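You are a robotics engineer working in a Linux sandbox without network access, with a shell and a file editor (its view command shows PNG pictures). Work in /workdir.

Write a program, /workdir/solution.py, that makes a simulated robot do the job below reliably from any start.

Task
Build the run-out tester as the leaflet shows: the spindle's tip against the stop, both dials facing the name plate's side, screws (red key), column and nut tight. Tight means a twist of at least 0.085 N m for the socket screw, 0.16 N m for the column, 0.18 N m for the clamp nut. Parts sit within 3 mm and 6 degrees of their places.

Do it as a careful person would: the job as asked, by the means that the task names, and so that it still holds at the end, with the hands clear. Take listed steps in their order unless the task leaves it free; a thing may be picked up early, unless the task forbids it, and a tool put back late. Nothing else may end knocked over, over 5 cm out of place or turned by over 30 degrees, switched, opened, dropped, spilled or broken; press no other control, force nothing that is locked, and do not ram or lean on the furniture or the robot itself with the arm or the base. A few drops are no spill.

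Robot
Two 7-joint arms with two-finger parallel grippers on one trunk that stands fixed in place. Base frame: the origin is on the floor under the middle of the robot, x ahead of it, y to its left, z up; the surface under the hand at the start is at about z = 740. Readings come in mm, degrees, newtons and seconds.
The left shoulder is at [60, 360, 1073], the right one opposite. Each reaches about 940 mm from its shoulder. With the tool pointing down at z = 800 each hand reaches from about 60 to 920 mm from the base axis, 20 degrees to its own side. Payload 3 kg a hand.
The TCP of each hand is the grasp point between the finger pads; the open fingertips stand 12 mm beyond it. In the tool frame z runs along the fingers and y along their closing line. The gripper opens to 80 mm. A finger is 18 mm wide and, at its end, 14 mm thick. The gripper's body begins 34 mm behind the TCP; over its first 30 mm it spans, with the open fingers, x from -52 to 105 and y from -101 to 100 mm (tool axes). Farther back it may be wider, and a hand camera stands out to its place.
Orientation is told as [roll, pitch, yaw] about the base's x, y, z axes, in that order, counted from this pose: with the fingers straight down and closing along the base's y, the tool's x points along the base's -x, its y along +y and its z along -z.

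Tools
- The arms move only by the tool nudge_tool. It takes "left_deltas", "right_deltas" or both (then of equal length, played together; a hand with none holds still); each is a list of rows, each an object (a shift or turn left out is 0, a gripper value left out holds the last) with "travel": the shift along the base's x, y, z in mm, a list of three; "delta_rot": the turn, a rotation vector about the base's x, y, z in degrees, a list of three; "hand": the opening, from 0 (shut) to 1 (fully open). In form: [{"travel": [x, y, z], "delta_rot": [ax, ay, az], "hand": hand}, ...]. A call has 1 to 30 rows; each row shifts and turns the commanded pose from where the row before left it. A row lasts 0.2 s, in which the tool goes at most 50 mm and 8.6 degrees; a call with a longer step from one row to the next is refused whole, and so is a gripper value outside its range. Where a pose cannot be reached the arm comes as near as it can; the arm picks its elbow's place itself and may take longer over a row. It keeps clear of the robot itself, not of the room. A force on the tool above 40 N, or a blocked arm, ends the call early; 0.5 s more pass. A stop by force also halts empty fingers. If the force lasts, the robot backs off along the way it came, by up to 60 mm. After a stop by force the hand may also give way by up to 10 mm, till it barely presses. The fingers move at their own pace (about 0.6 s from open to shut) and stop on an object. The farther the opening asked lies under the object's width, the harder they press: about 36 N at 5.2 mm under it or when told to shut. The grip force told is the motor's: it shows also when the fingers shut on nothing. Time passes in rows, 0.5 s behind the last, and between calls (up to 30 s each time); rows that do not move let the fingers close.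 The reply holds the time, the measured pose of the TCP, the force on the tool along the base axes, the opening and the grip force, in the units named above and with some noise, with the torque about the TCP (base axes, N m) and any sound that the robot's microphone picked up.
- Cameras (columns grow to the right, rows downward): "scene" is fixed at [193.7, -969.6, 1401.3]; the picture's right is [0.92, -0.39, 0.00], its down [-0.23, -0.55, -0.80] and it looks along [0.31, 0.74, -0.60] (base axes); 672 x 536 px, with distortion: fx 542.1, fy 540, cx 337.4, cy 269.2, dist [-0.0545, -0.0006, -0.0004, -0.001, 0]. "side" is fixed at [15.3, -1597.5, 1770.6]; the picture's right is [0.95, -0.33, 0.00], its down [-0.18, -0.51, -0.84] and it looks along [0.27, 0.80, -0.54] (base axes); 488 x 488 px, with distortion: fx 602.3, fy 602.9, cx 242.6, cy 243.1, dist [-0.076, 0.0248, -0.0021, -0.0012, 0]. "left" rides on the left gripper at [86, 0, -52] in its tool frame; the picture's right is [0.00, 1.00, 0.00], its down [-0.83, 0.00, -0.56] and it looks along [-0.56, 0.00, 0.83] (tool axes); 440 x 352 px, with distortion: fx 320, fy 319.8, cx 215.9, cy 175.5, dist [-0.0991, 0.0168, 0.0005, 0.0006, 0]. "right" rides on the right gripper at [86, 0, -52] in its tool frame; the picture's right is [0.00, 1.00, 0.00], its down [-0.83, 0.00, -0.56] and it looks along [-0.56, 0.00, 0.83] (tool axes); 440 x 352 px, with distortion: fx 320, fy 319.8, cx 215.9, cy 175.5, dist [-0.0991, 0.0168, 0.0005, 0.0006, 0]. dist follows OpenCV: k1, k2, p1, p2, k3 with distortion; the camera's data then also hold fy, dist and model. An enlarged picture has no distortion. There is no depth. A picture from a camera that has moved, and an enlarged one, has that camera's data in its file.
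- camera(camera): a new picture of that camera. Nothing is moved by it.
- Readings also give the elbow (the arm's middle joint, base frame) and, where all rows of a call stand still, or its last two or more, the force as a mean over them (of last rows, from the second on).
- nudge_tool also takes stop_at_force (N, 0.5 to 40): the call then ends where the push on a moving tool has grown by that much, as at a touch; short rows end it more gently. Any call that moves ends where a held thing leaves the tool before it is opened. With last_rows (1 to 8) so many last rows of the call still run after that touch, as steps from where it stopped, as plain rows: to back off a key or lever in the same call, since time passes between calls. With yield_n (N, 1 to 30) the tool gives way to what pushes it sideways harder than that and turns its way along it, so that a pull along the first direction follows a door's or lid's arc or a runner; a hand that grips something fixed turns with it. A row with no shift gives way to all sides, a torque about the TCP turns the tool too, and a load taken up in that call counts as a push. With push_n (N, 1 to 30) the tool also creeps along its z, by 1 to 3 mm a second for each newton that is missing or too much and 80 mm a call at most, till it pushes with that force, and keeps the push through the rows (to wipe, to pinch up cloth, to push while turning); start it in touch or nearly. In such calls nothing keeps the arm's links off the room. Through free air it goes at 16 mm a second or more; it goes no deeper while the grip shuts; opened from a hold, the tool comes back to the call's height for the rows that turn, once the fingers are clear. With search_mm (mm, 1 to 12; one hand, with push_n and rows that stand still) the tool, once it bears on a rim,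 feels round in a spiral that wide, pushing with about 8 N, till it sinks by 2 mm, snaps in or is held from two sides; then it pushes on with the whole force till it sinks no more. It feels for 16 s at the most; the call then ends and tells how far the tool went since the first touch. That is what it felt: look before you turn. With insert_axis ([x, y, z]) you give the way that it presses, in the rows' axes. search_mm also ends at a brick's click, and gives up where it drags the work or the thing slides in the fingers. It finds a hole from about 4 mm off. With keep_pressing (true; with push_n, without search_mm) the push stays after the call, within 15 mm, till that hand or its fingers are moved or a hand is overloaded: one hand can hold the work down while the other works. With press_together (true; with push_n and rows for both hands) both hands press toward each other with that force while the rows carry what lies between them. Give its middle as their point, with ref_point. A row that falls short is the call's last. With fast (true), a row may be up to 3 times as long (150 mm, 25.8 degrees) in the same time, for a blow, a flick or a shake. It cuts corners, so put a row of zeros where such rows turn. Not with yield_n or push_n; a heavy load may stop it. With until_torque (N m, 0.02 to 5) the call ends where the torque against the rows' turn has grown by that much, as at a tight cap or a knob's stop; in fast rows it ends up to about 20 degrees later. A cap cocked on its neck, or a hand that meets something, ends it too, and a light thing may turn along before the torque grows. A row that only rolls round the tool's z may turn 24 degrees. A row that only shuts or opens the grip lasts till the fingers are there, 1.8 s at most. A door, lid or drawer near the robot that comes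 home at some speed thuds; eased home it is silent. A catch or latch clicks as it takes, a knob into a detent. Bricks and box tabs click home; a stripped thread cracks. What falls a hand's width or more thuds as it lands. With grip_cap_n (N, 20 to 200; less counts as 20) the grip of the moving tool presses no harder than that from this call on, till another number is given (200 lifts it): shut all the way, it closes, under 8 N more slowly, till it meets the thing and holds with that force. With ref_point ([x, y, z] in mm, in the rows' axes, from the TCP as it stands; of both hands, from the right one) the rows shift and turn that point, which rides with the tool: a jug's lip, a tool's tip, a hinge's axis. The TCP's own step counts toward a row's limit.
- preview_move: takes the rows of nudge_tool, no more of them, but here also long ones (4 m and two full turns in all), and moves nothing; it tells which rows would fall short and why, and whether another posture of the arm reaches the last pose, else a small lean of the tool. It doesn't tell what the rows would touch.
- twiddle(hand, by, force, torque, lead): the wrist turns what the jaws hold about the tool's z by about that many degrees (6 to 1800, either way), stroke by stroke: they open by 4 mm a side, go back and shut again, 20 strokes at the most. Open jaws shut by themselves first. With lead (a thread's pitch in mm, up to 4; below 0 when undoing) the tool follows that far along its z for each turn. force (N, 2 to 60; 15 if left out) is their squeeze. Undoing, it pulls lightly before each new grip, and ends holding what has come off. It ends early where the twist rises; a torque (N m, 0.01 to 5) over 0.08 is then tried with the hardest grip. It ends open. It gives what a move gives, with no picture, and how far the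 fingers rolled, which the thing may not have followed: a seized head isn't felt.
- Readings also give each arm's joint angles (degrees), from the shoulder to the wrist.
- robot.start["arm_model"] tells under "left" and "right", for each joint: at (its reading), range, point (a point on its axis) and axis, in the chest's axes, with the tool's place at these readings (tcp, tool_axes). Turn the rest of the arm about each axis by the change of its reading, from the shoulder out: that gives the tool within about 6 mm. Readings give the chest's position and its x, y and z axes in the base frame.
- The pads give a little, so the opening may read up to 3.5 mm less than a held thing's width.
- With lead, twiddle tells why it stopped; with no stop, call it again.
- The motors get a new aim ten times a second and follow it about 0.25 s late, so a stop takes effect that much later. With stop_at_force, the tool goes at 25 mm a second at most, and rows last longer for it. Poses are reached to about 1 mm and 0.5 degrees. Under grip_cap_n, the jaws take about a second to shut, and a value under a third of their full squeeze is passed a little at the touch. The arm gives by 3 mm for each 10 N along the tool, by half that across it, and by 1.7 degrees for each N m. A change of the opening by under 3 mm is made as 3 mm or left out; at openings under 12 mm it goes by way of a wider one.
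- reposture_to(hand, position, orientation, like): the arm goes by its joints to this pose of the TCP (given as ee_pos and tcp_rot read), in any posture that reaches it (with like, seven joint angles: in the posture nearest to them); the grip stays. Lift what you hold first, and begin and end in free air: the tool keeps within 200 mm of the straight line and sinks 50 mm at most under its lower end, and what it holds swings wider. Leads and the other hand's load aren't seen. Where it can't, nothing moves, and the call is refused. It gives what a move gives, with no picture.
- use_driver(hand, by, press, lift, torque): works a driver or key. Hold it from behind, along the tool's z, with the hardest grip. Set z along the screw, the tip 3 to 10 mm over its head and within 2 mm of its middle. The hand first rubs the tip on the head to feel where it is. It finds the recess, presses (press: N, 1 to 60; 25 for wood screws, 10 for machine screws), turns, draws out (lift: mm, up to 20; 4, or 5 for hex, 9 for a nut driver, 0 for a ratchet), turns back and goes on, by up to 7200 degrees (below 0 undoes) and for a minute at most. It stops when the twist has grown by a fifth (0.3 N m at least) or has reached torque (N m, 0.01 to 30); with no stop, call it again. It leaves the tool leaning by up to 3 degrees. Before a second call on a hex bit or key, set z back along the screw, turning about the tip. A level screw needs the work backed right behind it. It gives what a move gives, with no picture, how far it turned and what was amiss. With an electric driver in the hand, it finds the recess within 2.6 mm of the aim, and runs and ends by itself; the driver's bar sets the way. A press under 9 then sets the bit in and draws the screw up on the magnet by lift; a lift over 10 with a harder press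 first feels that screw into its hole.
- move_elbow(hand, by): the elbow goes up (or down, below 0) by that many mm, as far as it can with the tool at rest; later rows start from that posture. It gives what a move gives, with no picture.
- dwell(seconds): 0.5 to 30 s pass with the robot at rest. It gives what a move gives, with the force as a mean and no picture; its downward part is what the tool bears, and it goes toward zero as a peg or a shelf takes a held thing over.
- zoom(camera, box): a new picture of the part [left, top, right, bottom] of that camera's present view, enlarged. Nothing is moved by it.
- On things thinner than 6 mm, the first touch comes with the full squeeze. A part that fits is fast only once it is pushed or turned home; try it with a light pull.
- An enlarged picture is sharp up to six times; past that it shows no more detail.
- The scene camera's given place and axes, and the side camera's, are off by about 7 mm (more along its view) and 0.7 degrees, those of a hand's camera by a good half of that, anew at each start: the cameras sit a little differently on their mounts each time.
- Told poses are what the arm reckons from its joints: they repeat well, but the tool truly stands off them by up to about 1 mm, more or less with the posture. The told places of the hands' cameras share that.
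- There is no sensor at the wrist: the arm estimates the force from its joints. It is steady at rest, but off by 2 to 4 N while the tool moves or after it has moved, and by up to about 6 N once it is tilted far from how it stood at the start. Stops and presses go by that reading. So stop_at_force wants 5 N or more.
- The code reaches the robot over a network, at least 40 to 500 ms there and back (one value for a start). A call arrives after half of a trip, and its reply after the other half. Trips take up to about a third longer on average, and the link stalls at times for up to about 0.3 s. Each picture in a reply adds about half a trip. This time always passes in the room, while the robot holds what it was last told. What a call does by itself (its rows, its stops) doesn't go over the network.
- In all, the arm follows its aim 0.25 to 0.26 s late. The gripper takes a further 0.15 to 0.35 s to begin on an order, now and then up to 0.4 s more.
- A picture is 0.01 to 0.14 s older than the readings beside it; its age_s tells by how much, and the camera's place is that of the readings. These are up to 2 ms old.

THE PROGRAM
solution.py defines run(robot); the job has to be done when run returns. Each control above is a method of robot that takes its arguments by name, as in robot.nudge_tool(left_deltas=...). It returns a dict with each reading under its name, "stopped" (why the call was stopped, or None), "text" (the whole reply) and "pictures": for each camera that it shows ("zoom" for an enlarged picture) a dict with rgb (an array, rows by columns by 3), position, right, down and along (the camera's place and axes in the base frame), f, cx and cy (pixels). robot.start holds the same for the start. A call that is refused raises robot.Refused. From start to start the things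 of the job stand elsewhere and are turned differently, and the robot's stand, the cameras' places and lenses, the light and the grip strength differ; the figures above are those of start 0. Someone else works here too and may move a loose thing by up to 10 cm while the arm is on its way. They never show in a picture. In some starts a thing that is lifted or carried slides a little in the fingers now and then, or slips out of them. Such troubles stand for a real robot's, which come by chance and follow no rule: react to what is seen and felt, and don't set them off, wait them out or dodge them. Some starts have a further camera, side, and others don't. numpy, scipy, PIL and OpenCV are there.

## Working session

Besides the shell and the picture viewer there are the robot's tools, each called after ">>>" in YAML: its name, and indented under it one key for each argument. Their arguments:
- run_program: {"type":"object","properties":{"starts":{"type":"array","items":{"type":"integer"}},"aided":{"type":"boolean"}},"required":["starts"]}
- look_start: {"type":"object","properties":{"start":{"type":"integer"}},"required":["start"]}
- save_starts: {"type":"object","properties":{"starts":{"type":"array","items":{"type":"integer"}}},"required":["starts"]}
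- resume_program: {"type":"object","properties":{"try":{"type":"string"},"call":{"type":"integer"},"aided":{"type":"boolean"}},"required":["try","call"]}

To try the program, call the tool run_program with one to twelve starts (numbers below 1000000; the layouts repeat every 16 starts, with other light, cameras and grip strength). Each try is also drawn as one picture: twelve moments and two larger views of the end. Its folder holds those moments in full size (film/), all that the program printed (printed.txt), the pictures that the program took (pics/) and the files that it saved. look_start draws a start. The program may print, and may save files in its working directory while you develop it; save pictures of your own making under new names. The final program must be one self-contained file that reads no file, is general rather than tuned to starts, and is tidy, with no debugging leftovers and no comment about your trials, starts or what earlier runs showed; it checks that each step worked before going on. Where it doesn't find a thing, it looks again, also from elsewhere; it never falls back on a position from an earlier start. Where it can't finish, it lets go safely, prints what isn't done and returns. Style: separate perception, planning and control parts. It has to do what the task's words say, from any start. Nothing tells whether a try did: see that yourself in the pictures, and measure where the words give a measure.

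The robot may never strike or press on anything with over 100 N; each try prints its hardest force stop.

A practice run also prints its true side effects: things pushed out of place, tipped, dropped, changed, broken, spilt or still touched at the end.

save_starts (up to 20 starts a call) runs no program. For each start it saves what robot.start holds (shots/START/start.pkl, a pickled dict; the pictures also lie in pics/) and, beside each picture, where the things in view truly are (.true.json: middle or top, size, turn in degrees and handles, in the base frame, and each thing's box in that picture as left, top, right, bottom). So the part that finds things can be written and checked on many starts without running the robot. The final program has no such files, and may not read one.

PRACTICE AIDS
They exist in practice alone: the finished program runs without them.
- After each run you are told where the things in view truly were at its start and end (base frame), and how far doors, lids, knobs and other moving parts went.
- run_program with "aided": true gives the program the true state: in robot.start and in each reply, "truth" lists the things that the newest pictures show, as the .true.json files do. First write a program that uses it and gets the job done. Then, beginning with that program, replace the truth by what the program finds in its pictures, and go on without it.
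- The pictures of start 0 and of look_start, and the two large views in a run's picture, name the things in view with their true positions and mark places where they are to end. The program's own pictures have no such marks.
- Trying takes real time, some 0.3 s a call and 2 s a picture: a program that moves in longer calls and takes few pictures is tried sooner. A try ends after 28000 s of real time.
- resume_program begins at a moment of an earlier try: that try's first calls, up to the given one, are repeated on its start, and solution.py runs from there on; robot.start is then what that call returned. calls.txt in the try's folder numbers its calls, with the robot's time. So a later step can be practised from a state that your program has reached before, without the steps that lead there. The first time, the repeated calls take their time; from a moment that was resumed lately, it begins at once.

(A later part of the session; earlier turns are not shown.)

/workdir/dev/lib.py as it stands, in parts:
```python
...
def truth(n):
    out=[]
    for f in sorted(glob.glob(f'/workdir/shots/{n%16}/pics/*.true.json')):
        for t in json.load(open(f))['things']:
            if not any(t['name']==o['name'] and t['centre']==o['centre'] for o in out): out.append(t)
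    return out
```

```bash
cd /workdir && cat src/80_looking.py; cat dev/x_exp.py dev/debug.py
```

```text
# ======================================================================================
# Perception on the move: where the hands look from, and what they look for
# ======================================================================================

SURE = 0.45     # the least rating at which a part counts as seen from close by
HELD = 0.4      # the least edge score at which a part is taken to be in the hand as expected


def camera_pose(point, distance, yaw, pitch):
    """The tool pose at which its camera looks at a point; at pitch 34 it looks straight down."""
    R = tool_rotation(yaw, pitch)
    return pose(point - R @ apply(CAMERA_IN_TOOL, distance * Z), R)


def ball(centre, radius):
    return centre + radius * directions(24)


class Eyes:
    """Keeps the world up to date by the hands' cameras."""

    def __init__(self, rig, world, mover):
        self.rig, self.world, self.mover = rig, world, mover

    def view(self, arm, points=None):
        """A picture by an arm's camera; with points, enlarged to hold just them."""
        if points is None:
            picture = self.rig.call("camera", camera=arm.side)["pictures"][arm.side]
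        else:
            lens = self.rig.robot.start["pictures"][arm.side]
            size = np.array(np.shape(lens["rgb"])[1::-1])
            q = apply(inverse(arm.T @ CAMERA_IN_TOOL @ arm.camera.mount), points)
            pixels = np.clip(q[:, :2] / np.maximum(q[:, 2:], 20) * lens["f"] + (lens["cx"], lens["cy"]), 0, size)
            half = size / 2 * np.clip(((np.ptp(pixels, axis=0) + 10) / size).max(), 1 / 6, 1)
            middle = np.clip((pixels.min(0) + pixels.max(0)) / 2, half, size - half)
            box = np.rint([*(middle - half), *(middle + half)]).astype(int).tolist()
            picture = self.rig.call("zoom", camera=arm.side, box=box)["pictures"]["zoom"]
        return View(picture, arm.camera, [arm.hand, self.rig.other(arm).hand])

    def arm_for(self, point):
        """The arm that is to look at a point: an empty one on that side. The other gets out of its way."""
        arm = min(self.rig.arms, key=lambda each: 1000 * bool(each.load) + abs(point[1] - 300 * each.sign)
                  + 0.25 * np.linalg.norm(each.T[:3, 3] - point))
        self.mover.park(self.rig.other(arm))
        return arm

    def go_and_see(self, arm, points, distance, earlier=(), but=(), pitches=(0, 17)):
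        """Takes the camera to where it sees most of some points, and from another side than the earlier views."""
        centre, room, options = points.mean(0), self.mover.room(arm), []
        things = [thing for thing in self.world.things(*but) if np.linalg.norm(thing.centre - centre) < thing.shape.radius + 200]
        for yaw, pitch, far in itertools.product(range(0, 360, 30), pitches, (1, 1.3)):
            T = camera_pose(centre, far * distance, yaw, pitch)
            eye = apply(T, CAMERA_IN_TOOL[:3, 3])
            hidden = np.any([thing.shape.hides(apply(inverse(thing.T), points), apply(inverse(thing.T), eye), 1.0)
                             for thing in things], axis=0)
            novelty = min([angle_between(eye - centre, view.eye - centre) for view in earlier] + [50])
            options.append((3 * np.mean(hidden) - novelty / 25 + gap(arm.T, T)[1] / 220 + 2 * far, T))
        tried = []
        for cost, T in sorted(options, key=lambda option: option[0]):
            if len(tried) < 6 and self.mover.clearance(room, arm, T, arm.width) >= BERTH:
                q = room.posture(arm.chain, T)
                tried += [] if q is None else [(cost + arm.chain.strain(q), T)]
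        for _, T in sorted(tried, key=lambda option: option[0]):
            with contextlib.suppress(Failure):
                return self.mover.travel(arm, T)
        raise Failure("a place cannot be looked at")

    def views_of(self, arm, points, distance, count, enlarged=False, but=()):
        views = []
        for _ in range(count):
            self.go_and_see(arm, points, distance, views, but)
            views.append(self.view(arm, points if enlarged else None))
        return views

    def overview(self, arm, point, distance, pitch=34):
        """A wide picture of a point, as nearly from above, or at that pitch, as the arm's reach allows."""
        goals = [camera_pose(np.array(point, float), distance, 0, pitch - less) for less in (0, 10, 20, 30)]
        easy = [T for T in goals if any(arm.chain.strain(arm.chain.postures(T)[:1]) < 1)]
        self.mover.travel(arm, (easy + goals[-1:])[0])
        return self.view(arm)

    # ---- the first look round

    def survey(self):
        """Finds the boards, the base and the things behind them, and learns how the cameras sit."""
        world, arms = self.world, self.rig.arms
        views = [self.overview(arm, (520, 290 * arm.sign, TABLE_Z), 520) for arm in arms]
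        for view in views:
            view.camera.balance(view.rgb)
        views += [self.overview(arm, (770, 300 * arm.sign, TABLE_Z), 600, pitch=2) for arm in arms]
        self.find_boards(views)
        self.find_scenery(views)
        self.find_base(views)
        close = []
        for board in world.boards:
            arm = self.arm_for(board.centre)
            close.append([self.overview(arm, board.T[:3, 3], 420)])
            for _ in range(2):
                self.go_and_see(arm, apply(board.T, rectangle((-80, 80), (-80, 80), 60)), 380, close[-1], pitches=(6,))
                close[-1].append(self.view(arm))
        for arm in arms[::1 if arm is arms[0] else -1]:
            self.mover.park(self.rig.other(arm))
            views += self.views_of(arm, apply(world.base.T, rectangle((-80, 80), (-60, 60), 1)), 260, 3)
        self.calibrate(views + close[0] + close[1])
        for board in world.boards:
            missing = [part for part in world.parts if HOME[part.kind] is board.kind]
            near = lambda points: world.on_bench(points) & (board.shape.distance(apply(inverse(board.T), points)) < 110)
            self.find(missing, min(close, key=lambda three: np.linalg.norm(three[0].eye - board.centre)), near)

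    def find_boards(self, views):
        for x in (400, 640, None):
            boards = []
            for _ in range(2):
                boards += filter(None, [find_fixture(VEE_BOARD, views, BOARD_Z, np.arange(0, 180, 2.5), boards)])
            if len(boards) == 2:
                self.world.boards = boards
                return
            if x:
                views += [self.overview(arm, (x, 260 * arm.sign, TABLE_Z), 560) for arm in self.rig.arms]
        raise Failure("the boards with the parts were not found")

    def find_scenery(self, views):
        boards = self.world.boards
        leaflet = find_fixture(LEAFLET, views, TABLE_Z, np.arange(-125, -54, 2.5), boards)
        cloth = find_cloth(views, min(board.centre[0] for board in boards) + 60)
        self.world.scenery = list(filter(None, (leaflet, cloth)))

    def find_base(self, views):
        between = np.mean([board.T[:3, 3] for board in self.world.boards], axis=0)
        for shift in ((0, 0, 0), (80, 0, 0), (-80, 0, 0), (0, 150, 0), (0, -150, 0)):
            views.append(self.overview(self.arm_for(between + shift), between + shift, 480))
            base = find_fixture(BASE, views[-1:], BASE_Z, np.arange(0, 180, 3), self.world.boards)
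            if base and base.score > 1.3 and views[-1].inside(views[-1].project(base.T[:3, 3]), 70):
                self.world.base.T = base.T
                return
        raise Failure("the base was not found")

    def calibrate(self, views):
        """Fits the base, the boards and the cameras' mounts to all views together."""
        world = self.world
        for reaches in ((10, 7, 5, 4, 3), (4, 3, 2, 1.5, 1.2)):
            things = [world.base] + world.boards
            priors = [lying_flat(pose((*thing.T[:2, 3], z), thing.T[:3, :3]))
                      for thing, z in zip(things, (BASE_Z, BOARD_Z, BOARD_Z))]
            fit(things, views, reaches, things, priors, [arm.camera for arm in self.rig.arms], stride=2)
            world.base.T = identify([world.base], [BASE], views)[0].T
            world.boards = identify(world.boards, [VEE_BOARD, GAUGE_BOARD], views)
        for thing in world.scenery:
            if thing.kind is LEAFLET:
                fit([thing], views, (10, 6, 4, 2), world.things(), [lying_flat(thing.T)])

    # ---- loose parts

    def evidence(self, views, *but):
        fixtures = [thing for thing in self.world.fixtures if thing.kind.colour != SOFT]
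        return Evidence(views, fixtures, self.world.known(*but))

    def find(self, missing, views, allowed):
        evidence = self.evidence(views)
        evidence.find(missing, allowed, self.world.holders)
        for part in missing:
            if part.T is not None:
                self.world.set_down(part)
        return evidence

    def confirm(self, part, point=None):
        """Looks closely at a part, or for it at a point; tells whether it is there. Its neighbours are fitted too."""
        world, kind = self.world, part.kind
        point = part.centre if point is None else point
        arm, views = self.arm_for(point), []
        target = ball(point, 0.4 * kind.shape.radius) if part.T is None else apply(part.T, some(kind.shape.spots[0], 40))
        for count in (2, 3):
            while len(views) < count:
                self.go_and_see(arm, target, 210 + 0.4 * kind.shape.radius, views, (part,))
                views.append(self.view(arm, ball(point, kind.shape.radius + 22)))
            evidence = self.evidence(views, part)
            rated = [] if part.T is None else [evidence.polish(kind, *evidence.settle(kind, part.T))]
            rated += [(score + 0.15, T) for score, T in (evidence.settle(kind, T, True) for T in world.holders(kind)
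                                                         if np.linalg.norm(apply(T, kind.shape.centre) - point) < 15)]
            if not rated or rated[0][0] < SURE + 0.15:
                near = lambda points: np.linalg.norm(points - point, axis=1) < kind.shape.radius + 25
                rated += evidence.search(kind, near, most=2)
            score, T = max(rated, key=lambda entry: entry[0], default=(0, None))
            if score > SURE + 0.1 or score < FOUND - 0.1:
                break
        if score < SURE - 0.1:
            return False
        part.T, part.score = T, score
        near = [other for other in world.loose() if other.T is not None and other is not self.rig.other(arm).load
                and np.linalg.norm(other.centre - point) < kind.shape.radius + other.shape.radius + 15]
        fit(near, views, (2, 1.2, 0.8), world.things(), [Prior(other.T, (1.5,) * 3, (3,) * 3) for other in near])
        for other in near:
            world.set_down(other)
        return True

    def locate(self, part):
        """Makes sure where a part is; if it is not where it was, searches round there and then everywhere."""
        world = self.world
        if part.T is not None and self.confirm(part):
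            return
        spots = [] if part.T is None else [(np.array([*part.centre[:2], BOARD_Z]), 340)]
        part.T, looked_at = None, []
        fixtures = sorted(world.boards + [world.base], key=lambda thing: (thing.kind is not HOME[part.kind], thing.kind is not BASE))
        for thing in fixtures:
            spots += [(thing.T[:3, 3], 380)] + [(p, 270) for p in apply(thing.T, rectangle((-95, 95), (-100, 100), 0))]
        for centre, distance in spots:
            with contextlib.suppress(Failure):
                views = self.views_of(self.arm_for(centre), centre + rectangle((-60, 60), (-60, 60), 25), distance, 3)
                self.forget_moved(views)
                missing = [part] + [other for other in world.loose() if other.T is None and other is not part]
                evidence = self.find(missing, views, world.on_bench)
                if part.T is not None and self.confirm(part):
                    return
                part.T = None
                for point in evidence.places(part.kind, world.on_bench, 3):
                    if all(np.linalg.norm(point - other) > 15 for other in looked_at):
                        looked_at.append(point)
                        if self.confirm(part, point):
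                            return
        raise Failure(f"the {part.kind.name} was not found")

    def forget_moved(self, views):
        """Drops the poses of loose parts that these views would show but do not."""
        for part in self.world.loose():
            if part.T is not None and all(part is not arm.load for arm in self.rig.arms):
                evidence = self.evidence(views, part)
                if evidence.rate(part)[1] > 1.5 and evidence.settle(part.kind, part.T, True)[0] < FOUND - 0.15:
                    part.T = None

    def sight(self, arm, part):
        """Fits a part to one more look, from where the hand is about to take it."""
        views = [self.view(arm, ball(part.centre, part.shape.radius + 10))]
        seen, others = Thing(part.kind, part.T), self.world.things(part)
        fit([seen], views, (4, 2.5, 1.5, 0.8), others, [Prior(part.T, (0.8,) * 3, (1.2,) * 3)])
        distance, angle = unlike(part.kind, seen.T, part.T)
        score, share = self.evidence(views, part).rate(seen, True)
        if share > 0.25 and (distance > 4 or angle > 8 or score < FOUND - 0.1):
            raise Failure(f"the {part.kind.name} is not where it was")
        part.T, part.score = (seen.T if share > 0.25 else part.T), score

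    # ---- parts in the hand, and where they go

    def in_hand(self, arm, views=None):
        """Fits the part that a hand holds; it may have slid or turned between the pads."""
        part, others, axes = arm.load, self.world.things(arm.load), arm.T[:3, :3]
        views = views or [self.view(arm, ball(part.centre, part.shape.radius + 6))]

        def attempt(dx, dz, angle, doubt):
            thing = Thing(part.kind, arm.T @ pose((dx, 0, dz), turn(Y, angle)) @ arm.hold)
            prior = Prior(thing.T, (0.8 * doubt, 0.2, 0.6 * doubt), (0.3, 1.5 * doubt, 0.3), axes, arm.T[:3, 3])
            fit([thing], views, (3, 2, 1.2, 0.7), others, [prior])
            return edge_score(thing, views, others)[0] - 0.01 * np.hypot(dx, dz) - 0.003 * abs(angle) - 0.02 * doubt, thing.T

        rated = [attempt(0, 0, 0, 1), attempt(0, 0, 0, 3)]
        if max(score for score, _ in rated) < HELD:
            rated += [attempt(*start, 3) for start in itertools.product((0, -5, 5), (0, 5), (0, -8, 8, -18, 18))]
        part.score, T = max(rated, key=lambda entry: entry[0])
        arm.holds(part, T)

    def refit(self, fixture, views):
        """Fits the base or a board to some close views."""
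        world = self.world
        seen, others = Thing(fixture.kind, fixture.T), world.things(fixture)
        fit([seen], views, (4, 2.5, 1.5, 0.8), others, [Prior(seen.T, (1.5, 1.5, 0.5), (0.15, 0.15, 0.6))])
        fixture.score = edge_score(seen, views, others)[0]
        if fixture.score < 0.2:
            raise Failure(f"the {fixture.kind.name} is not where it was")
        world.move(fixture, seen.T)

    def offset(self, things, views, point):
        """How far some built-in things stand off their places, near a point."""
        seen = [Thing(thing.kind, thing.T) for thing in things]
        fit(seen, views, (2, 1.2, 0.7), self.world.things(*things) + seen,
            [Prior(thing.T, (0.8, 0.8, 0.3), (0.6,) * 3) for thing in things])
        shifts = [apply(new.T @ inverse(old.T), point) - point for new, old in zip(seen, things)]
        return np.mean(shifts, axis=0) * (1, 1, 0)

    def line_up(self, arm, fixture, goal, mates):
        """Looks at a held part and at its goal in a fixture's frame; returns the pose that the part is to take."""
        part = arm.load
        corners = apply(part.T, part.shape.corners)
        foot = corners[corners[:, 2] < corners[:, 2].min() + 3].mean(0) - HOVER * Z
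        views = [self.view(arm), self.view(arm, np.vstack([corners, ball(foot, 22)]))]
        self.in_hand(arm, views)
        self.refit(fixture, views)
        G = shifted(fixture.T @ goal, self.offset(mates, views, foot) if mates else 0)
        return pose(G[:3, 3], aligning(part.T[:3, 2], G[:3, 2]) @ part.T[:3, :3]) if part.kind.round else G

    def finds_at(self, arm, part, T):
        """Whether a part that the hand has just let go of stands at a pose."""
        part.T = T
        views = [self.view(arm, ball(part.centre, part.shape.radius + 8))]
        seen, others = Thing(part.kind, T), self.world.things(part)
        fit([seen], views, (3, 2, 1.2), others, [Prior(T, (1.0,) * 3, (2.0,) * 3)])
        part.score, share = edge_score(seen, views, others)
        distance, angle = unlike(part.kind, seen.T, T)
        return share < 0.2 or (part.score > 0.22 and distance < 3 and angle < 6)
def run(robot):
    rig,world=Rig(robot),World(); mover=Mover(rig,world); eyes=Eyes(rig,world,mover); h=Handler(rig,world,mover,eyes); f=Fitter(rig,world,mover,eyes,h)
    def attempt(step):
        for k in range(3):
            try: return step()
            except Failure as e:
                log('FAIL',e)
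                for a in rig.arms:
                    if a.load:
                        with contextlib.suppress(Failure): h.check_hold(a)
        raise Failure('gave up')
    def pickpart(kind): return next((a.load for a in rig.arms if a.load and a.load.kind is kind),None) or min(world.loose(kind),key=lambda p:p.T is None)
    def put(seat):
        log('=====',seat.kind.name)
        attempt(lambda: f.release(f.put_in(pickpart(seat.kind),seat),seat))
    try:
        eyes.survey(); save_state(rig,world,'surveyed')
        if int(robot.start['left_ee_pos'][0]*10)%2==0 or MODE=='A':
            pass
        if MODE=='A':
            for x in POCKET_XS: put(Seat(VEE,pose((x,VEE_Y,-5)),5))
            seats=[Seat(SCREW,pose((x,SCREW_Y,-11.6)),9.4,6.6,(VEE,)) for x in POCKET_XS]
            for s in seats: put(s)
            key=world.loose(KEY)[0]; s=seats[0]
            c=attempt(lambda: f.bring(key,world.base,[pose((POCKET_XS[0],SCREW_Y,17),turn(Z,a)) for a in range(0,360,30)],0,[s.part],True)); arm=c.arm
            mover.settle(arm,shifted(c.T,6*Z)); log('hold',arm.hold[:3,3],arm.hold[:3,2]); save_state(rig,world,'key over screw',side=arm.side)
            for k in range(2):
                rig.work('use_driver',arm,by=3600,press=10,lift=5,torque=0.2); eyes.view(arm,ball(s.part.centre,25))
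        else:
            put(Seat(ROD,pose((*ROD_XY,-14)),14)); put(Seat(STOP,pose((*STOP_XY,-14)),14))
            s=Seat(COLUMN,pose((*COLUMN_XY,0)),0,12.5); col=world.loose(COLUMN)[0]
            c=attempt(lambda: f.bring(col,world.base,same_poses(COLUMN,s.loose),0,(),True)); arm=c.arm
            mover.settle(arm,shifted(c.T,4*Z)); log('hold',arm.hold[:3,3],arm.hold[:3,2]); save_state(rig,world,'column over hole',side=arm.side)
            mover.slide(arm,shifted(arm.aim,-12*Z),1.5,8.0); log('left',arm.T[2,3]-c.T[2,3])
            rig.work('twiddle',arm,by=90,force=20,torque=0.3,lead=1.5); eyes.view(arm)
            rig.work('twiddle',arm,by=360,force=20,torque=0.3,lead=1.5); eyes.view(arm)
    except Exception: log(traceback.format_exc())
    log('end MB',resource.getrusage(0).ru_maxrss//1000)
# ---- development only
import pickle, time, traceback, resource
_KINDS={k.name:k for k in PARTS+(BASE,VEE_BOARD,GAUGE_BOARD,LEAFLET)}
_LOG=open('log.txt','w'); _N=[0]; _T=[0.0]; _VIEWS=[]
def log(*a):
    print(f'[{_N[0]} t{_T[0]:.0f} c{time.process_time():.0f}]',*a,file=_LOG,flush=True)
def _fmt(T): return f'{T[:3,3].round(1).tolist()} z{T[:3,2].round(2).tolist()} yaw{heading(T[:3,0]):.0f}'
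_call=Rig.call
def _logged_call(self,tool,**k):
    try: r=_call(self,tool,**k)
    except Failure as f:
        _N[0]+=1; log('REFUSED',f); raise
    _N[0]+=1; _T[0]=r.get('t',_T[0])
    txt=' | '.join(l for l in r['text'].split('\n') if l and not l.startswith(('left_','right_','chest','t:')) and 'joints allow' not in l).replace('the commanded pose now lies on the row\'s line, as far along as the tool got','').replace('the force on the tool changed by as much as was asked','FORCE').replace('the commanded pose is now the measured one','')
    opts={a:b for a,b in k.items() if not a.endswith('deltas')}
    if tool in('camera','zoom') or 'every row is in reach' in txt: return r
    side=k.get('hand') or ('left' if 'left_deltas' in k else 'right'); a=self.arms[side=='right']
    if tool=='reposture_to': opts={}
    if r.get('stopped') or set(opts)-{'stop_at_force'} or tool!='nudge_tool' or txt or np.linalg.norm(a.force)>7:
        log('   ',tool,side[0],len(k.get(side+'_deltas',[])),opts,'F',a.force.round(1).tolist(),'Tz',a.torque[2],'w',a.width,'z',a.T[2,3].round(1),'yaw',round(swing_and_yaw(a.T[:3,:3])[1]),'::',txt[:600])
    return r
Rig.call=_logged_call
def _things(w): return [(t.kind.name if t.kind.colour!=SOFT else t.shape.corners,t.T) for t in w.fixtures+w.parts]
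_view=Eyes.view
def _logged_view(self,arm,points=None):
    v=_view(self,arm,points)
    pic=dict(rgb=cv2.imencode('.png',v.rgb)[1],position=v.told[:3,3],right=v.told[:3,0],down=v.told[:3,1],along=v.told[:3,2],f=v.f[0],fy=v.f[1],cx=v.c[0],cy=v.c[1],dist=v.dist)
    with open('views.pkl','ab') as f: pickle.dump(dict(n=_N[0],pic=pic,side=arm.side,place=arm.camera.place,mount=arm.camera.mount,bench=arm.camera.bench,hands=[(a.width,a.T) for a in self.rig.arms],things=_things(self.world),nb=len(self.world.boards)),f)
    return v
Eyes.view=_logged_view
def _wrap(cls,name,after=None,before=None):
    f=getattr(cls,name)
    def g(self,*a,**k):
        if before: before(self,*a,**k)
        try: r=f(self,*a,**k)
        except Failure as e:
            log('  !',name,e); raise
        if after: after(self,r,*a,**k)
        return r
    setattr(cls,name,g)
_wrap(Eyes,'confirm',lambda s,r,part,point=None: log('confirm',part.kind.name,r,f'{part.score:.2f}',None if point is None else point.round(),part.T is not None and _fmt(pose(part.centre,part.T[:3,:3]))))
_wrap(Eyes,'find_base',lambda s,r,v: log('base',_fmt(s.world.base.T),[(t.kind.name,round(float(t.score),2),t.T[:2,3].round().tolist(),round(heading(t.T[:3,0]))) for t in s.world.boards+s.world.scenery]))
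_wrap(Eyes,'survey',lambda s,r: log('survey',_fmt(s.world.base.T),[(p.kind.name[:6],round(float(p.score),2)) for p in s.world.parts],'MB',resource.getrusage(0).ru_maxrss//1000))
_wrap(Mover,'travel'); _wrap(Mover,'reposture',before=lambda s,arm,goal,like: log('reposture',arm.side,arm.joints.round(),like.round()))
def save_state(rig,world,tag,**extra):
    log('STATE',tag)
    idx=lambda p: None if p is None else world.parts.index(p)
    pickle.dump(dict(n=_N[0],start=dict(rig.robot.start),things=_things(world),built=[idx(p) for p in world.built],
        places=[a.camera.place for a in rig.arms],arms=[(a.camera.mount,a.camera.bench,idx(a.load),a.hold,a.aim,a.pinch) for a in rig.arms],extra=extra),open(f'state_{_N[0]}.pkl','wb'))
def _thing(k,T): return Thing(_KINDS[k] if isinstance(k,str) else Kind('rag',Shape(8,SOFT).solid(k),SOFT),T)
def load_world(d):
    th=[_thing(*t) for t in d['things']]; w=World(); n=len(w.parts); nb=d.get('nb',2)
    w.base,w.boards,w.scenery,w.parts=th[0],th[1:1+nb],th[1+nb:-n],th[-n:]; w.built=[w.parts[i] for i in d.get('built',[])]
    return w
def load_state(robot,path):
    d=pickle.load(open(path,'rb')); now=robot.start; _N[0]=d['n']
    class Proxy:
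        start={**d['start'],**{k:v for k,v in now.items() if k not in('pictures','arm_model')}}
        def __getattr__(s,n): return getattr(robot,n)
    rig=Rig(Proxy()); w=load_world(d)
    for a,(m,b,l,h,aim,a.pinch) in zip(rig.arms,d['arms']):
        a.camera.mount,a.camera.bench,a.load,a.hold,a.aim=m,b,None if l is None else w.parts[l],h,aim
    for a,pl in zip(rig.arms,d.get('places',[CAMERA_IN_TOOL[:3,3]]*2)): a.camera.place=pl
    return rig,w,d['extra']
def _c(c): return f"{c.arm.side[0]} w{c.grasp.width:.0f} o{c.opening:.0f} lean{angle_between(c.T[:3,2],-Z):.0f} c{c.cost:.1f} G{c.grasp.T[:3,3].round().tolist()}"
def _pl(pl): return 'None' if pl is None else f'{pl.cost:.1f} {_c(pl.take)} | {_c(pl.put)}'+(f' | HO lean{angle_between(pl.give.T[:3,2],-Z):.0f} {pl.give.T[:3,3].round()}' if pl.give else '')
_wrap(Planner,'plan',lambda s,r,part,*a,**k: log('plan',part.kind.name,_pl(r)))
_wrap(Planner,'aside',lambda s,r,part,*a,**k: log('aside',part.kind.name,_pl(r)))
_B={}
_wrap(Eyes,'sight',lambda s,r,arm,part: log('sight',f'{part.score:.2f}',arm.T[:3,:3].T.dot(part.centre-apply(_B['T'],part.shape.centre)).round(1),np.round(unlike(part.kind,part.T,_B['T'])[1],1)),lambda s,arm,part:_B.update(T=part.T))
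_wrap(Eyes,'in_hand',lambda s,r,arm,v=None: log('in_hand',f'{arm.load.score:.2f}',apply(arm.hold@inverse(_B['h']),0*Z).round(1).tolist(),rotvec(arm.hold[:3,:3]@_B['h'][:3,:3].T).round(1)),lambda s,arm,v=None:_B.update(h=arm.hold))
_wrap(Eyes,'refit',lambda s,r,f,v: log('refit',f'{f.score:.2f}',(f.T-_B['b'])[:3,3].round(1),rotvec(f.T[:3,:3]@_B['b'][:3,:3].T).round(2)),lambda s,f,v:_B.update(b=f.T))
_wrap(Eyes,'finds_at',lambda s,r,arm,part,T: log('finds_at',part.kind.name,r,f'{part.score:.2f}'))
_wrap(Fitter,'lower',lambda s,r,c,*a,**k: log('lowered',(c.arm.T-c.T)[:3,3].round(1),rotvec(c.arm.T[:3,:3]@c.T[:3,:3].T).round(1),'F',c.arm.force.round(1)))
_wrap(Planner,'pass_on',lambda s,r,arm,*a,**k: log('pass_on',_pl(r)))
np.set_printoptions(suppress=True)
_wrap(Eyes,'offset',lambda s,r,th,v,p: th and log('offset',r.round(2)))
_wrap(Handler,'close_in',lambda s,r,part,c,T: log('gripped w',c.arm.width,'missed',apply(inverse(c.arm.T),T[:3,3]).round(1),'F',c.arm.force.round(1)))
```

```bash
cd /workdir && cat dev/dry.py dev/whynot.py dev/x_near.py dev/lib.py dev/par.sh; cat runs/012_start7/printed.txt | cut -c1-220 | head -70
```

```text
"""Dry robot: kinematics only; perception is taken as right."""
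import sys,time,types,os,traceback; sys.path.insert(0,'/workdir/dev'); from lib import *
S=load(); import sol; from sol import *
KINDS={k.name:k for k in PARTS+(BASE,VEE_BOARD,GAUGE_BOARD)}
VERB=int(os.environ.get('V',0))
class Dry:
    class Refused(Exception): pass
    def __init__(s,n):
        s.start=dict(survey(n)['start']); 
        if 'pictures' not in s.start or 'left' not in s.start['pictures']: s.start['pictures']={}
        s.arms=None; s.t=0; s.calls=0; s.pics=0; s.repost=0; s.bad=[]
        for side in SIDES:
            T=pose(s.start[side+'_ee_pos'],DOWN); s.start['pictures'][side]=dict(position=apply(T,CAMERA_IN_TOOL[:3,3]))
        s.a={side:Arm(side,s.start) for side in SIDES}; s.meet=None
    def reply(s,stopped=None,text=''):
        r=dict(stopped=stopped,text=text,t=s.t); s.calls+=1
        for side,a in s.a.items():
            r.update({side+'_ee_pos':a.T[:3,3],side+'_tcp_rot':Rotation.from_matrix(a.T[:3,:3]@DOWN).as_euler('xyz',degrees=True),side+'_joint angles':a.joints,side+'_contact_force':[0,0,0],side+'_wrist_torque':[0,0,0],side+'_grip_width':a.width,side+'_mean force':[0,0,0]})
        return r
    def nudge_tool(s,ref_point=None,**k):
        side='left' if 'left_deltas' in k else 'right'; a=s.a[side]
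        assert len(k[side+'_deltas'])<=30
        for row in k[side+'_deltas']:
            rv=np.array(row.get('delta_rot',[0,0,0.])); assert np.linalg.norm(row.get('travel',0))<=50.001 and (np.linalg.norm(rv)<=8.6 or np.linalg.norm(np.cross(rv,a.T[:3,2]))<.3 and np.linalg.norm(rv)<=24),row
            a.T=pose(a.T[:3,3]+row.get('travel',0),Rotation.from_rotvec(rv,degrees=True).as_matrix()@a.T[:3,:3]); s.t+=.2
            (a.joints,),(left,)=a.chain.follow(a.joints[None],a.T,5)
            if left>3: s.bad.append(f'short {left:.0f}')
            if 'hand' in row: a.width=80*row['hand'] or s.meet or 0.
        s.t+=.8; return s.reply()
    def preview_move(s,**k): s.calls+=1; return dict(text='every row is in reach')
    def reposture_to(s,hand,position,orientation,like):
        a=s.a[hand]; a.T=pose(position,Rotation.from_euler('xyz',orientation,degrees=True).as_matrix()@DOWN); a.joints=a.chain.follow(np.array([like]),a.T,8)[0][0]; s.t+=6; s.repost+=1; return s.reply()
def world_of(n):
    th,mo=pickle.load(open(f'/tmp/fix{n}.pkl','rb')); th=[Thing(KINDS[k],T) for k,T in th]
    w=World(); w.base=th[0]; w.boards=th[1:3]; w.parts=th[3:]
    for p in w.parts:
        if p.T is not None: w.set_down(p)
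    return w
def _view(s,arm,points=None): s.rig.robot.pics+=1; return types.SimpleNamespace(eye=apply(arm.T,CAMERA_IN_TOOL[:3,3]))
def _confirm(s,part,point=None):
    arm=s.arm_for(part.centre); s.views_of(arm,apply(part.T,some(part.shape.spots[0],40)),210+.4*part.shape.radius,2,but=(part,)); return True
Eyes.view=_view; Eyes.confirm=_confirm; Eyes.sight=lambda s,a,p:None; Eyes.in_hand=lambda s,a,v=None:None; Eyes.refit=lambda s,f,v:None
Eyes.offset=lambda s,t,v,p:0
def _fa(s,a,p,T): p.T=T; return True
Eyes.finds_at=_fa
_ci=Handler.close_in
def ci(s,part,c,T): s.rig.robot.meet=c.grasp.width; return _ci(s,part,c,T)
Handler.close_in=ci
def d(c): return f"{c.arm.side[0]} w{c.grasp.width:.0f} o{c.opening:.0f} lean{angle_between(c.T[:3,2],-Z):.0f} c{c.cost:.1f}"
def pl(p): return 'None' if p is None else f"{p.cost:.1f} {d(p.take)} | {d(p.put)}"+(f" HO lean{angle_between(p.give.T[:3,2],-Z):.0f}" if p.give else '')
NOTES=[]
def wrap(cls,name,after):
    f=getattr(cls,name)
    def g(s,*a,**k):
        t=time.time(); r=f(s,*a,**k); after(r,time.time()-t,*a); return r
    setattr(cls,name,g)
wrap(Planner,'plan',lambda r,t,part,*a: (VERB or r is None or r.cost>float(os.environ.get('C',6))) and NOTES.append(f'plan {part.kind.name} tilt{angle_between(part.T[:3,2],Z):.0f} {t:.0f}s '+pl(r)))
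wrap(Planner,'aside',lambda r,t,part,*a: NOTES.append(f'aside {part.kind.name} {t:.0f}s '+pl(r)+(' rough' if r and r.take.grasp.rough else '')))
wrap(Planner,'pass_on',lambda r,t,*a: NOTES.append('pass_on '+pl(r)))
SEATS=[Seat(VEE,pose((x,VEE_Y,-5)),5) for x in POCKET_XS]+[Seat(SCREW,pose((x,SCREW_Y,-11.6)),9.4,6.6) for x in POCKET_XS]+[
 Seat(ROD,pose((*ROD_XY,-14)),14),Seat(STOP,pose((*STOP_XY,-14)),14),Seat(SPINDLE,pose((-64,VEE_Y,27.66),frame(X,Z)),6),
 Seat(COLUMN,pose((*COLUMN_XY,0)),0,12.5),Seat(SLEEVE,pose((*COLUMN_XY,12)),82),Seat(ARM,pose((*COLUMN_XY,62)),32),Seat(WASHER,pose((*COLUMN_XY,74)),20),Seat(NUT,pose((*COLUMN_XY,82)),0,12),
 Seat(DIAL,pose((-29,VEE_Y,100)),42),Seat(DIAL,pose((17,VEE_Y,100)),42)]
def setup(n):
    robot=Dry(n); rig=Rig(robot); w=world_of(n); mover=Mover(rig,w); eyes=Eyes(rig,w,mover); h=Handler(rig,w,mover,eyes); return robot,rig,w,mover,eyes,h,Fitter(rig,w,mover,eyes,h)
if __name__=='__main__':
  for n in map(int,sys.argv[1:]):
    robot,rig,w,mover,eyes,h,f=setup(n); t0=time.time(); print('== layout',n,flush=True)
    for seat in SEATS:
        ps=[p for p in w.loose(seat.kind) if p.T is not None]
        if not ps: print('  missing',seat.kind.name); continue
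        part=ps[0]
        for k in range(3):
            try: f.release(f.put_in(part,seat,seat.kind in (COLUMN,NUT)),seat); break
            except Failure as e: NOTES.append(f'FAIL {seat.kind.name}: {e} @'+'>'.join(x.name for x in traceback.extract_tb(e.__traceback__)[2:] if x.name not in ('g','ci')))
        else:
            for a in rig.arms: a.holds(None)
            w.built.append(part)
        part.T=w.base.T@seat.T
        for x in NOTES+robot.bad[:1]: print('  ',x,flush=True)
        NOTES.clear(); robot.bad.clear()
    print(f'   sim {robot.t:.0f}s calls {robot.calls} pics {robot.pics} repost {robot.repost} cpu {time.time()-t0:.0f}',flush=True)
import sys; sys.path.insert(0,'/workdir/dev'); from dry import *
_tr=Mover.travel; cnt=[0]
def tr(s,arm,goal,opening=None,then=(),like=None):
    try: return _tr(s,arm,goal,opening,then,like)
    except Failure as e:
        key=tuple(goal[:3,3].round())
        if key in seen or len(seen)>5: raise
        seen.add(key); room=s.room(arm); op=max(arm.width,opening or 0)
        f=lambda T: f"{T[:3,3].round().tolist()} yaw{swing_and_yaw(T[:3,:3])[1]:.0f} lean{angle_between(T[:3,2],-Z):.0f} free{s.clearance(room,arm,T,op):.1f}"
        print('TRAVEL',e,arm.side,arm.load and arm.load.kind.name,'from',f(arm.aim),arm.joints.round().tolist(),'\n    to',f(goal),None if like is None else like.round().tolist())
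        out=[]
        for level in (None,865,900,970,1040):
            stops=[arm.aim,goal] if level is None else [arm.aim,raised(arm.aim,level),raised(goal,level),goal]
            for lw in (False,True):
                legs=[(a,b,lw and i==len(stops)//2-1) for i,(a,b) in enumerate(zip(stops,stops[1:]))]
                fr=[round(min(s.clearance(room,arm,T,op) for T in glide(*l,step=16))) for l in legs]
                q=arm.joints; st='ok'
                for i,l in enumerate(legs+[(goal,e_,False) for e_ in then]):
                    for T in glide(*l):
                        (q,),(lo,)=arm.chain.follow(q[None],T)
                        if st=='ok' and (lo>1.5 or arm.chain.margin(q)<2): st=f'leg{i} j{np.minimum(q-arm.chain.low,arm.chain.high-q).argmin()+1} lo{lo:.0f}'
                        if st=='ok' and room.around_links(arm.chain.links(q))<=0: st=f'leg{i} links'
                out.append(f'{level}{"L" if lw else ""} {fr} {st}')
        print('    '+'; '.join(out)); raise
Mover.travel=tr
for n in map(int,sys.argv[1:]):
    seen=set(); robot,rig,w,mover,eyes,h,f=setup(n); print('== layout',n,flush=True)
    for seat in SEATS:
        ps=[p for p in w.loose(seat.kind) if p.T is not None]
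        if not ps: continue
        part=ps[0]
        try: f.release(f.put_in(part,seat,seat.kind in (COLUMN,NUT)),seat)
        except Failure as e:
            for a in rig.arms: a.holds(None)
            w.built.append(part)
        part.T=w.base.T@seat.T
def run(robot):
    rig,world=Rig(robot),World(); arm=rig.arms[0]; data=[]
    def go(T,tag):
        path=glide(arm.aim,T); q0=arm.joints.copy(); q=q0
        for P in path: (q,),(lo,)=arm.chain.follow(q[None],P)
        pv=rig.robot.preview_move(left_deltas=rows_of([arm.aim]+path[:30]))['text']; t0=_T[0]
        rig.play(arm,path); data.append((q0,path,arm.joints.copy(),arm.T.copy()))
        print(tag,T[:3,3].round(),'err',np.round(gap(T,arm.T),1),'real',arm.joints.round().astype(int).tolist(),'mine',q.round().astype(int).tolist(),f'lo{lo:.0f} dt{_T[0]-t0-.2*len(path):.1f}',pv[:110].replace('left hand','') if 'every row' not in pv else 'OK',flush=True)
    for x,y,yaw in ((340,360,0),(310,360,-60),(280,400,0),(250,360,60),(250,470,0),(260,250,0),(230,330,-40)):
        R=tool_rotation(yaw)
        go(pose((470,360,950),R),'hub '); go(pose((x,y,950),R),'over'); go(pose((x,y,860),R),'mid '); go(pose((x,y,775),R),'down'); go(pose((x,y,900),R),'up  ')
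    go(pose((470,360,950),R),'hub ')
    for p in ((300,650,1150),(150,800,1150),(350,700,1250)): go(pose(p,tool_rotation(40)),'park')
    pickle.dump(data,open('near.pkl','wb'))
import sys, glob, pickle, json, numpy as np, cv2
def load(upto='99'):
    src=''.join(open(f).read()+'\n\n' for f in sorted(glob.glob('/workdir/src/*.py')) if f.split('/')[-1][:2]<=upto)
    open('/tmp/_sol.py','w').write(src)
    g={'__name__':'sol'}
    import types; m=types.ModuleType('sol'); sys.modules['sol']=m
    exec(compile(src,'/tmp/_sol.py','exec'),m.__dict__)
    return m
def draw(view,things,k=2,others=(),crop=None,size=300):
    import sol
    im=view.rgb; off=np.zeros(2)
    if crop is not None:
        c=view.project(crop[0]); h=crop[1]*view.scale(crop[0]); k=size/(2*h); off=c-h
        im=cv2.warpAffine(im,np.array([[k,0,-k*off[0]],[0,k,-k*off[1]]]),(size,size),flags=cv2.INTER_CUBIC)
    else: im=cv2.resize(im,None,fx=k,fy=k,interpolation=cv2.INTER_CUBIC); off=np.array([.5/k-.5]*2)
    im=im.copy()
    cols=[(255,0,0),(0,255,0),(0,255,255),(255,0,255),(255,255,0)]
    for i,t in enumerate(things):
        if t.T is None: continue
        p,_=t.shape.outline(sol.apply(sol.inverse(t.T),view.eye)); p=sol.apply(t.T,p)
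        for q in view.project(p[view.sees(p,[o for o in others if o is not t])]):
            q=(q-off)*k; cv2.circle(im,(int(q[0]*16),int(q[1]*16)),10,cols[i%5],-1,cv2.LINE_AA,4)
    return im
def grid(ims,cols,out='/tmp/m.png'):
    H=max(i.shape[0] for i in ims);W=max(i.shape[1] for i in ims)
    M=np.zeros((H*((len(ims)+cols-1)//cols),W*cols,3),np.uint8)
    for k,i in enumerate(ims): M[H*(k//cols):H*(k//cols)+i.shape[0],W*(k%cols):W*(k%cols)+i.shape[1]]=i
    cv2.imwrite(out,M[:,:,::-1])
def survey(n):
    f=glob.glob(f'/workdir/runs/00[78]_start{16+n}/log.pkl')[0]
    return pickle.load(open(f,'rb'))
def truth(n):
    out=[]
    for f in sorted(glob.glob(f'/workdir/shots/{n%16}/pics/*.true.json')):
        for t in json.load(open(f))['things']:
            if not any(t['name']==o['name'] and t['centre']==o['centre'] for o in out): out.append(t)
    return out
#!/bin/bash
# par.sh script args...: runs half of the args on each cpu
export OMP_NUM_THREADS=1 OPENBLAS_NUM_THREADS=1
s=$1; shift; a=("$@"); h=$(( (${#a[@]}+1)/2 ))
python $s "${a[@]:0:$h}" > /tmp/o1 2>&1 &
python $s "${a[@]:$h}" > /tmp/o2 2>&1
wait; cat /tmp/o1 /tmp/o2
hub  [470. 360. 950.] err [0.4 0.3] real [3, -12, -3, 153, -1, 40, 0] mine [3, -12, -3, 153, -1, 40, 1] lo0 dt0.9 OK
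over [340. 360. 950.] err [0.7 0.1] real [19, -42, -25, 174, -22, 48, 16] mine [2, -40, -3, 174, -2, 45, 2] lo6 dt1.6 OK
mid  [340. 360. 860.] err [0.5 0.1] real [47, -29, -65, 173, -55, 32, 36] mine [26, -20, -37, 174, -32, 23, 21] lo26 dt1.1 OK
down [340. 360. 775.] err [53.4  0.1] real [53, -13, -68, 174, -48, 17, 32] mine [62, 2, -61, 174, 4, 1, -2] lo51 dt0.9  would fall short: row 1, 2 (row 1: the arm would meet the robot's body; short by 11.0 mm and 0.0 de
up   [340. 360. 900.] err [0.5 0.1] real [41, -42, -57, 174, -52, 45, 34] mine [40, -40, -55, 174, -49, 44, 32] lo0 dt0.9 OK
hub  [470. 360. 950.] err [1.4 0.1] real [72, -39, -74, 149, -48, 54, -26] mine [70, -36, -72, 149, -45, 53, -27] lo0 dt0.9 OK
over [310. 360. 950.] err [1.6 0.4] real [-50, -81, 63, 174, 62, 84, -105] mine [41, -67, -53, 174, -52, 70, -23] lo13 dt4.0 OK
mid  [310. 360. 860.] err [56.2  0.4] real [-58, -98, 78, 174, 79, 100, -111] mine [-54, -76, 87, 174, 86, 77, -109] lo17 dt1.1  would fall short: row 1, 2 (row 1: joint 2, 4 at its end (1 is at the shoulder); short by 1
down [310. 360. 775.] err [129.5   0.3] real [-57, -99, 81, 174, 82, 100, -111] mine [-52, -97, 118, 173, 118, 94, -106] lo0 dt0.5  would fall short: row 1, 2, 3 (row 1: joint 2, 4 at its end (1 is at the shoulder); shor
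up   [310. 360. 900.] err [4.5 0.3] real [-57, -99, 82, 174, 82, 100, -111] mine [-55, -99, 83, 174, 84, 99, -110] lo8 dt0.9  would fall short: row 1 (row 1: joint 2, 4 at its end (1 is at the shoulder); short by 4.0 mm 
hub  [470. 360. 950.] err [0.4 0.4] real [-85, -82, 78, 145, 75, 90, -51] mine [-89, -98, 76, 145, 83, 105, -53] lo0 dt0.9 OK
over [280. 400. 950.] err [16.2  0.2] real [-65, -99, 68, 174, 69, 101, -60] mine [-60, -96, 65, 174, 65, 97, -58] lo28 dt0.9  would fall short: row 5 (row 5: joint 2, 4 at its end (1 is at the shoulder); short by 17.0 m
mid  [280. 400. 860.] err [89.8  0.3] real [-65, -99, 69, 174, 70, 101, -59] mine [-54, -99, 96, 174, 96, 99, -55] lo68 dt0.8  would fall short: row 1, 2 (row 1: joint 2, 4 at its end (1 is at the shoulder); short by 43.
down [280. 400. 775.] err [170.2   0.8] real [-66, -99, 70, 174, 70, 101, -60] mine [-56, -92, 121, 174, 121, 90, -54] lo34 dt0.3  would fall short: row 1, 2, 3, 4 (row 1: joint 2, 4 at its end (1 is at the shoulder); sh
up   [280. 400. 900.] err [45.8  0.7] real [-66, -98, 70, 174, 71, 101, -60] mine [-57, -99, 82, 174, 82, 99, -57] lo56 dt0.9  would fall short: row 1 (row 1: joint 2, 4 at its end (1 is at the shoulder); short by 46.0 m
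hub  [470. 360. 950.] err [0.4 0.4] real [-85, -82, 78, 145, 75, 90, 9] mine [-89, -98, 76, 145, 83, 105, 7] lo0 dt0.9 OK
over [250. 360. 950.] err [48.3  0.5] real [-57, -99, 68, 174, 69, 101, 9] mine [-39, -99, 60, 174, 60, 99, 18] lo83 dt1.1  would fall short: row 4, 5 (row 4: joint 2, 4 at its end (1 is at the shoulder); short by 5.0 mm
mid  [250. 360. 860.] err [100.8   0.5] real [-56, -99, 68, 174, 69, 101, 9] mine [-23, -98, 99, 174, 97, 99, 26] lo158 dt0.5  would fall short: row 1, 2, 3 (row 1: joint 2, 4 at its end (1 is at the shoulder); short by 
down [250. 360. 775.] err [178.2   0.5] real [-56, -98, 69, 174, 70, 101, 9] mine [-43, -72, 121, 174, 120, 74, 15] lo93 dt0.3  would fall short: row 1, 2, 3, 4 (row 1: joint 2, 4 at its end (1 is at the shoulder); short
up   [250. 360. 900.] err [66.1  0.9] real [-57, -99, 70, 174, 70, 102, 9] mine [-30, -99, 79, 174, 78, 98, 22] lo133 dt0.9  would fall short: row 1, 2 (row 1: joint 2, 4 at its end (1 is at the shoulder); short by 33.0 
hub  [470. 360. 950.] err [1.  0.3] real [-82, -71, 78, 146, 70, 81, -48] mine [-88, -95, 76, 145, 82, 102, -53] lo0 dt0.9 OK
over [250. 470. 950.] err [32.1  0.3] real [-80, -99, 68, 174, 69, 101, -74] mine [-76, -92, 62, 174, 62, 92, -75] lo42 dt1.3  would fall short: row 6 (row 6: joint 2, 4 at its end (1 is at the shoulder); short by 31.0 m
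mid  [250. 470. 860.] err [94.3  0.4] real [-81, -98, 68, 174, 69, 101, -74] mine [-72, -99, 96, 174, 96, 99, -74] lo78 dt0.5  would fall short: row 1, 2, 3 (row 1: joint 2, 4 at its end (1 is at the shoulder); short by 
down [250. 470. 775.] err [172.8   0.5] real [-81, -99, 70, 174, 70, 101, -75] mine [-76, -90, 121, 174, 120, 89, -74] lo40 dt0.3  would fall short: row 1, 2, 3, 4 (row 1: joint 2, 4 at its end (1 is at the shoulder); sh
up   [250. 470. 900.] err [53.6  0.8] real [-81, -98, 70, 174, 70, 101, -75] mine [-75, -99, 82, 174, 81, 99, -76] lo65 dt0.8  would fall short: row 1, 2 (row 1: joint 2, 4 at its end (1 is at the shoulder); short by 26.
hub  [470. 360. 950.] err [1.1 0.1] real [-84, -79, 78, 146, 74, 88, -50] mine [-88, -97, 76, 145, 83, 104, -53] lo0 dt0.9 OK
over [260. 250. 950.] err [18.2  0.3] real [-31, -99, 68, 174, 69, 101, -25] mine [-24, -98, 66, 174, 67, 99, -20] lo18 dt0.9  would fall short: row 5 (row 5: joint 2, 4 at its end (1 is at the shoulder); short by 19.0 m
mid  [260. 250. 860.] err [89.   0.2] real [-31, -98, 69, 174, 70, 101, -25] mine [-17, -99, 96, 174, 96, 99, -17] lo58 dt0.7  would fall short: row 1, 2 (row 1: joint 2, 4 at its end (1 is at the shoulder); short by 42.
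down [260. 250. 775.] err [169.7   0.7] real [-31, -99, 70, 174, 71, 101, -25] mine [-19, -93, 120, 174, 120, 91, -16] lo25 dt0.4  would fall short: row 1, 2, 3, 4 (row 1: joint 2, 4 at its end (1 is at the shoulder); sh
up   [260. 250. 900.] err [44.6  0.6] real [-31, -99, 71, 174, 71, 101, -25] mine [-20, -99, 82, 174, 82, 99, -19] lo47 dt0.9  would fall short: row 1 (row 1: joint 2, 4 at its end (1 is at the shoulder); short by 45.0 m
hub  [470. 360. 950.] err [0.8 0.4] real [-81, -66, 78, 146, 67, 76, -87] mine [-87, -93, 76, 145, 81, 100, -93] lo0 dt0.9 OK
over [230. 330. 950.] err [68.1  0.4] real [-51, -98, 68, 174, 69, 101, -86] mine [-19, -99, 55, 174, 54, 97, -65] lo117 dt1.0  would fall short: row 5, 6 (row 5: joint 2, 4 at its end (1 is at the shoulder); short by 27
mid  [230. 330. 860.] err [112.4   0.5] real [-51, -98, 68, 174, 69, 101, -86] mine [2, -98, 101, 174, 98, 100, -55] lo213 dt0.6  would fall short: row 1, 2, 3 (row 1: joint 2, 4 at its end (1 is at the shoulder); short 
down [230. 330. 775.] err [185.5   0.5] real [-51, -98, 69, 174, 69, 101, -85] mine [-32, -56, 120, 174, 120, 60, -76] lo128 dt0.3  would fall short: row 1, 2, 3, 4 (row 1: joint 2, 4 at its end (1 is at the shoulder); s
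up   [230. 330. 900.] err [82.3  0.5] real [-51, -98, 69, 174, 70, 101, -85] mine [-7, -99, 77, 174, 74, 97, -60] lo178 dt0.7  would fall short: row 1, 2 (row 1: joint 2, 4 at its end (1 is at the shoulder); short by 41.
hub  [470. 360. 950.] err [0.6 0.6] real [-83, -73, 78, 146, 70, 83, -89] mine [-88, -95, 76, 145, 82, 102, -93] lo0 dt0.9 OK
park [ 300.  650. 1150.] err [0.7 0.5] real [-126, -65, 50, 135, 44, 97, -53] mine [-126, -65, 50, 135, 44, 96, -53] lo0 dt1.1 OK
park [ 150.  800. 1150.] err [1.2 0.6] real [-145, -37, 53, 126, 29, 80, -64] mine [-151, -43, 56, 126, 35, 83, -68] lo0 dt0.9 OK
park [ 350.  700. 1250.] err [1.  0.4] real [-133, -48, 53, 110, 37, 101, -43] mine [-133, -48, 53, 110, 37, 101, -43] lo0 dt1.7 OK
```

View /workdir/start0/pics/000_scene.png

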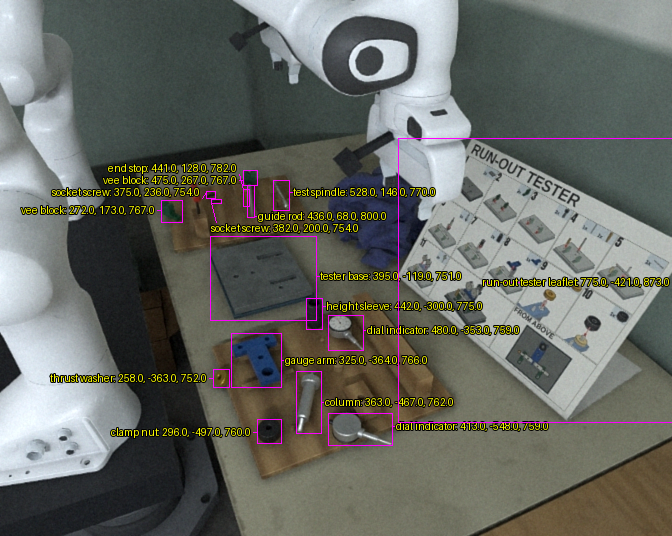

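```bash
cd /workdir && cat > /tmp/a.py <<'E'
import sys; sys.path.insert(0,'/workdir/dev'); from lib import *
for n in range(16):
    out=[]; base=None
    for t in truth(n):
        c=np.array(t['centre']); r=np.hypot(c[0]-60,abs(c[1])-360)
        if 'base' in t['name']: base=(c[:2].round().tolist(),round(r))
        elif r<335: out.append(f"{t['name'].split()[-1]}({c[0]:.0f},{c[1]:.0f})r{r:.0f}")
    print(n,'base',base,' '.join(out))
E
python /tmp/a.py; ls shots/1/pics; ls /tmp/fix*.pkl | wc -l; python - <<'E'
import cv2,glob,numpy as np
ims=[cv2.resize(cv2.imread(f'/workdir/shots/{n}/pics/'+sorted(x.split('/')[-1] for x in glob.glob(f'/workdir/shots/{n}/pics/*scene.png'))[0]),(336,268)) for n in range(16)]
cv2.imwrite('/tmp/m.png',np.vstack([np.hstack(ims[i:i+4]) for i in range(0,16,4)]))
E
```

```text
0 base ([395.0, -119.0], 413) block(272,173)r283 arm(325,-364)r265 washer(258,-363)r198 column(363,-467)r321 nut(296,-497)r273
1 base ([414.0, 79.0], 452) block(263,369)r203 block(249,464)r216 arm(330,-166)r332 indicator(382,-360)r322 screw(331,425)r279 screw(384,391)r325 nut(301,-278)r255 key(336,278)r288
2 base ([450.0, 22.0], 516) block(380,380)r321 arm(322,-213)r300 washer(257,-133)r301 nut(289,-316)r233 key(314,232)r284
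3 base ([383.0, -37.0], 457) block(285,228)r261 arm(343,-288)r292 washer(388,-371)r328 nut(329,-468)r290
4 base ([451.0, 73.0], 485) block(308,297)r256 block(359,392)r301 indicator(285,-132)r320 nut(341,-365)r281
5 base ([425.0, 64.0], 470) block(339,422)r286 block(356,503)r329 nut(305,-379)r246 key(353,292)r301
6 base ([561.0, -5.0], 614) indicator(359,-254)r317 nut(386,-385)r327
7 base ([579.0, 47.0], 606) 
8 base ([527.0, -5.0], 587) block(352,289)r301 washer(347,-364)r287
9 base ([510.0, 56.0], 543) sleeve(380,-379)r321 nut(356,-319)r299
10 base ([437.0, -49.0], 489) block(367,374)r307 sleeve(274,-370)r214 arm(317,-289)r267 indicator(273,-154)r296 screw(350,289)r299 nut(360,-397)r302 key(320,182)r315
11 base ([444.0, 46.0], 496) block(261,524)r259 arm(314,-164)r321 indicator(257,-389)r199 column(391,-332)r332 nut(368,-270)r321 key(320,271)r275
12 base ([449.0, 22.0], 515) arm(354,-225)r324 nut(389,-351)r329
13 base ([457.0, 20.0], 523) arm(340,-206)r320 nut(330,-376)r270 key(315,249)r278
14 base ([528.0, 27.0], 574) block(372,422)r318 nut(377,-372)r317
15 base ([485.0, -37.0], 534) block(303,360)r243 arm(371,-271)r323 indicator(279,-157)r299 nut(343,-469)r303
000_left.json
000_left.png
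000_left.true.json
000_right.json
000_right.png
000_right.true.json
000_scene.json
000_scene.png
000_scene.true.json
000_side.json
000_side.png
000_side.true.json
16
```

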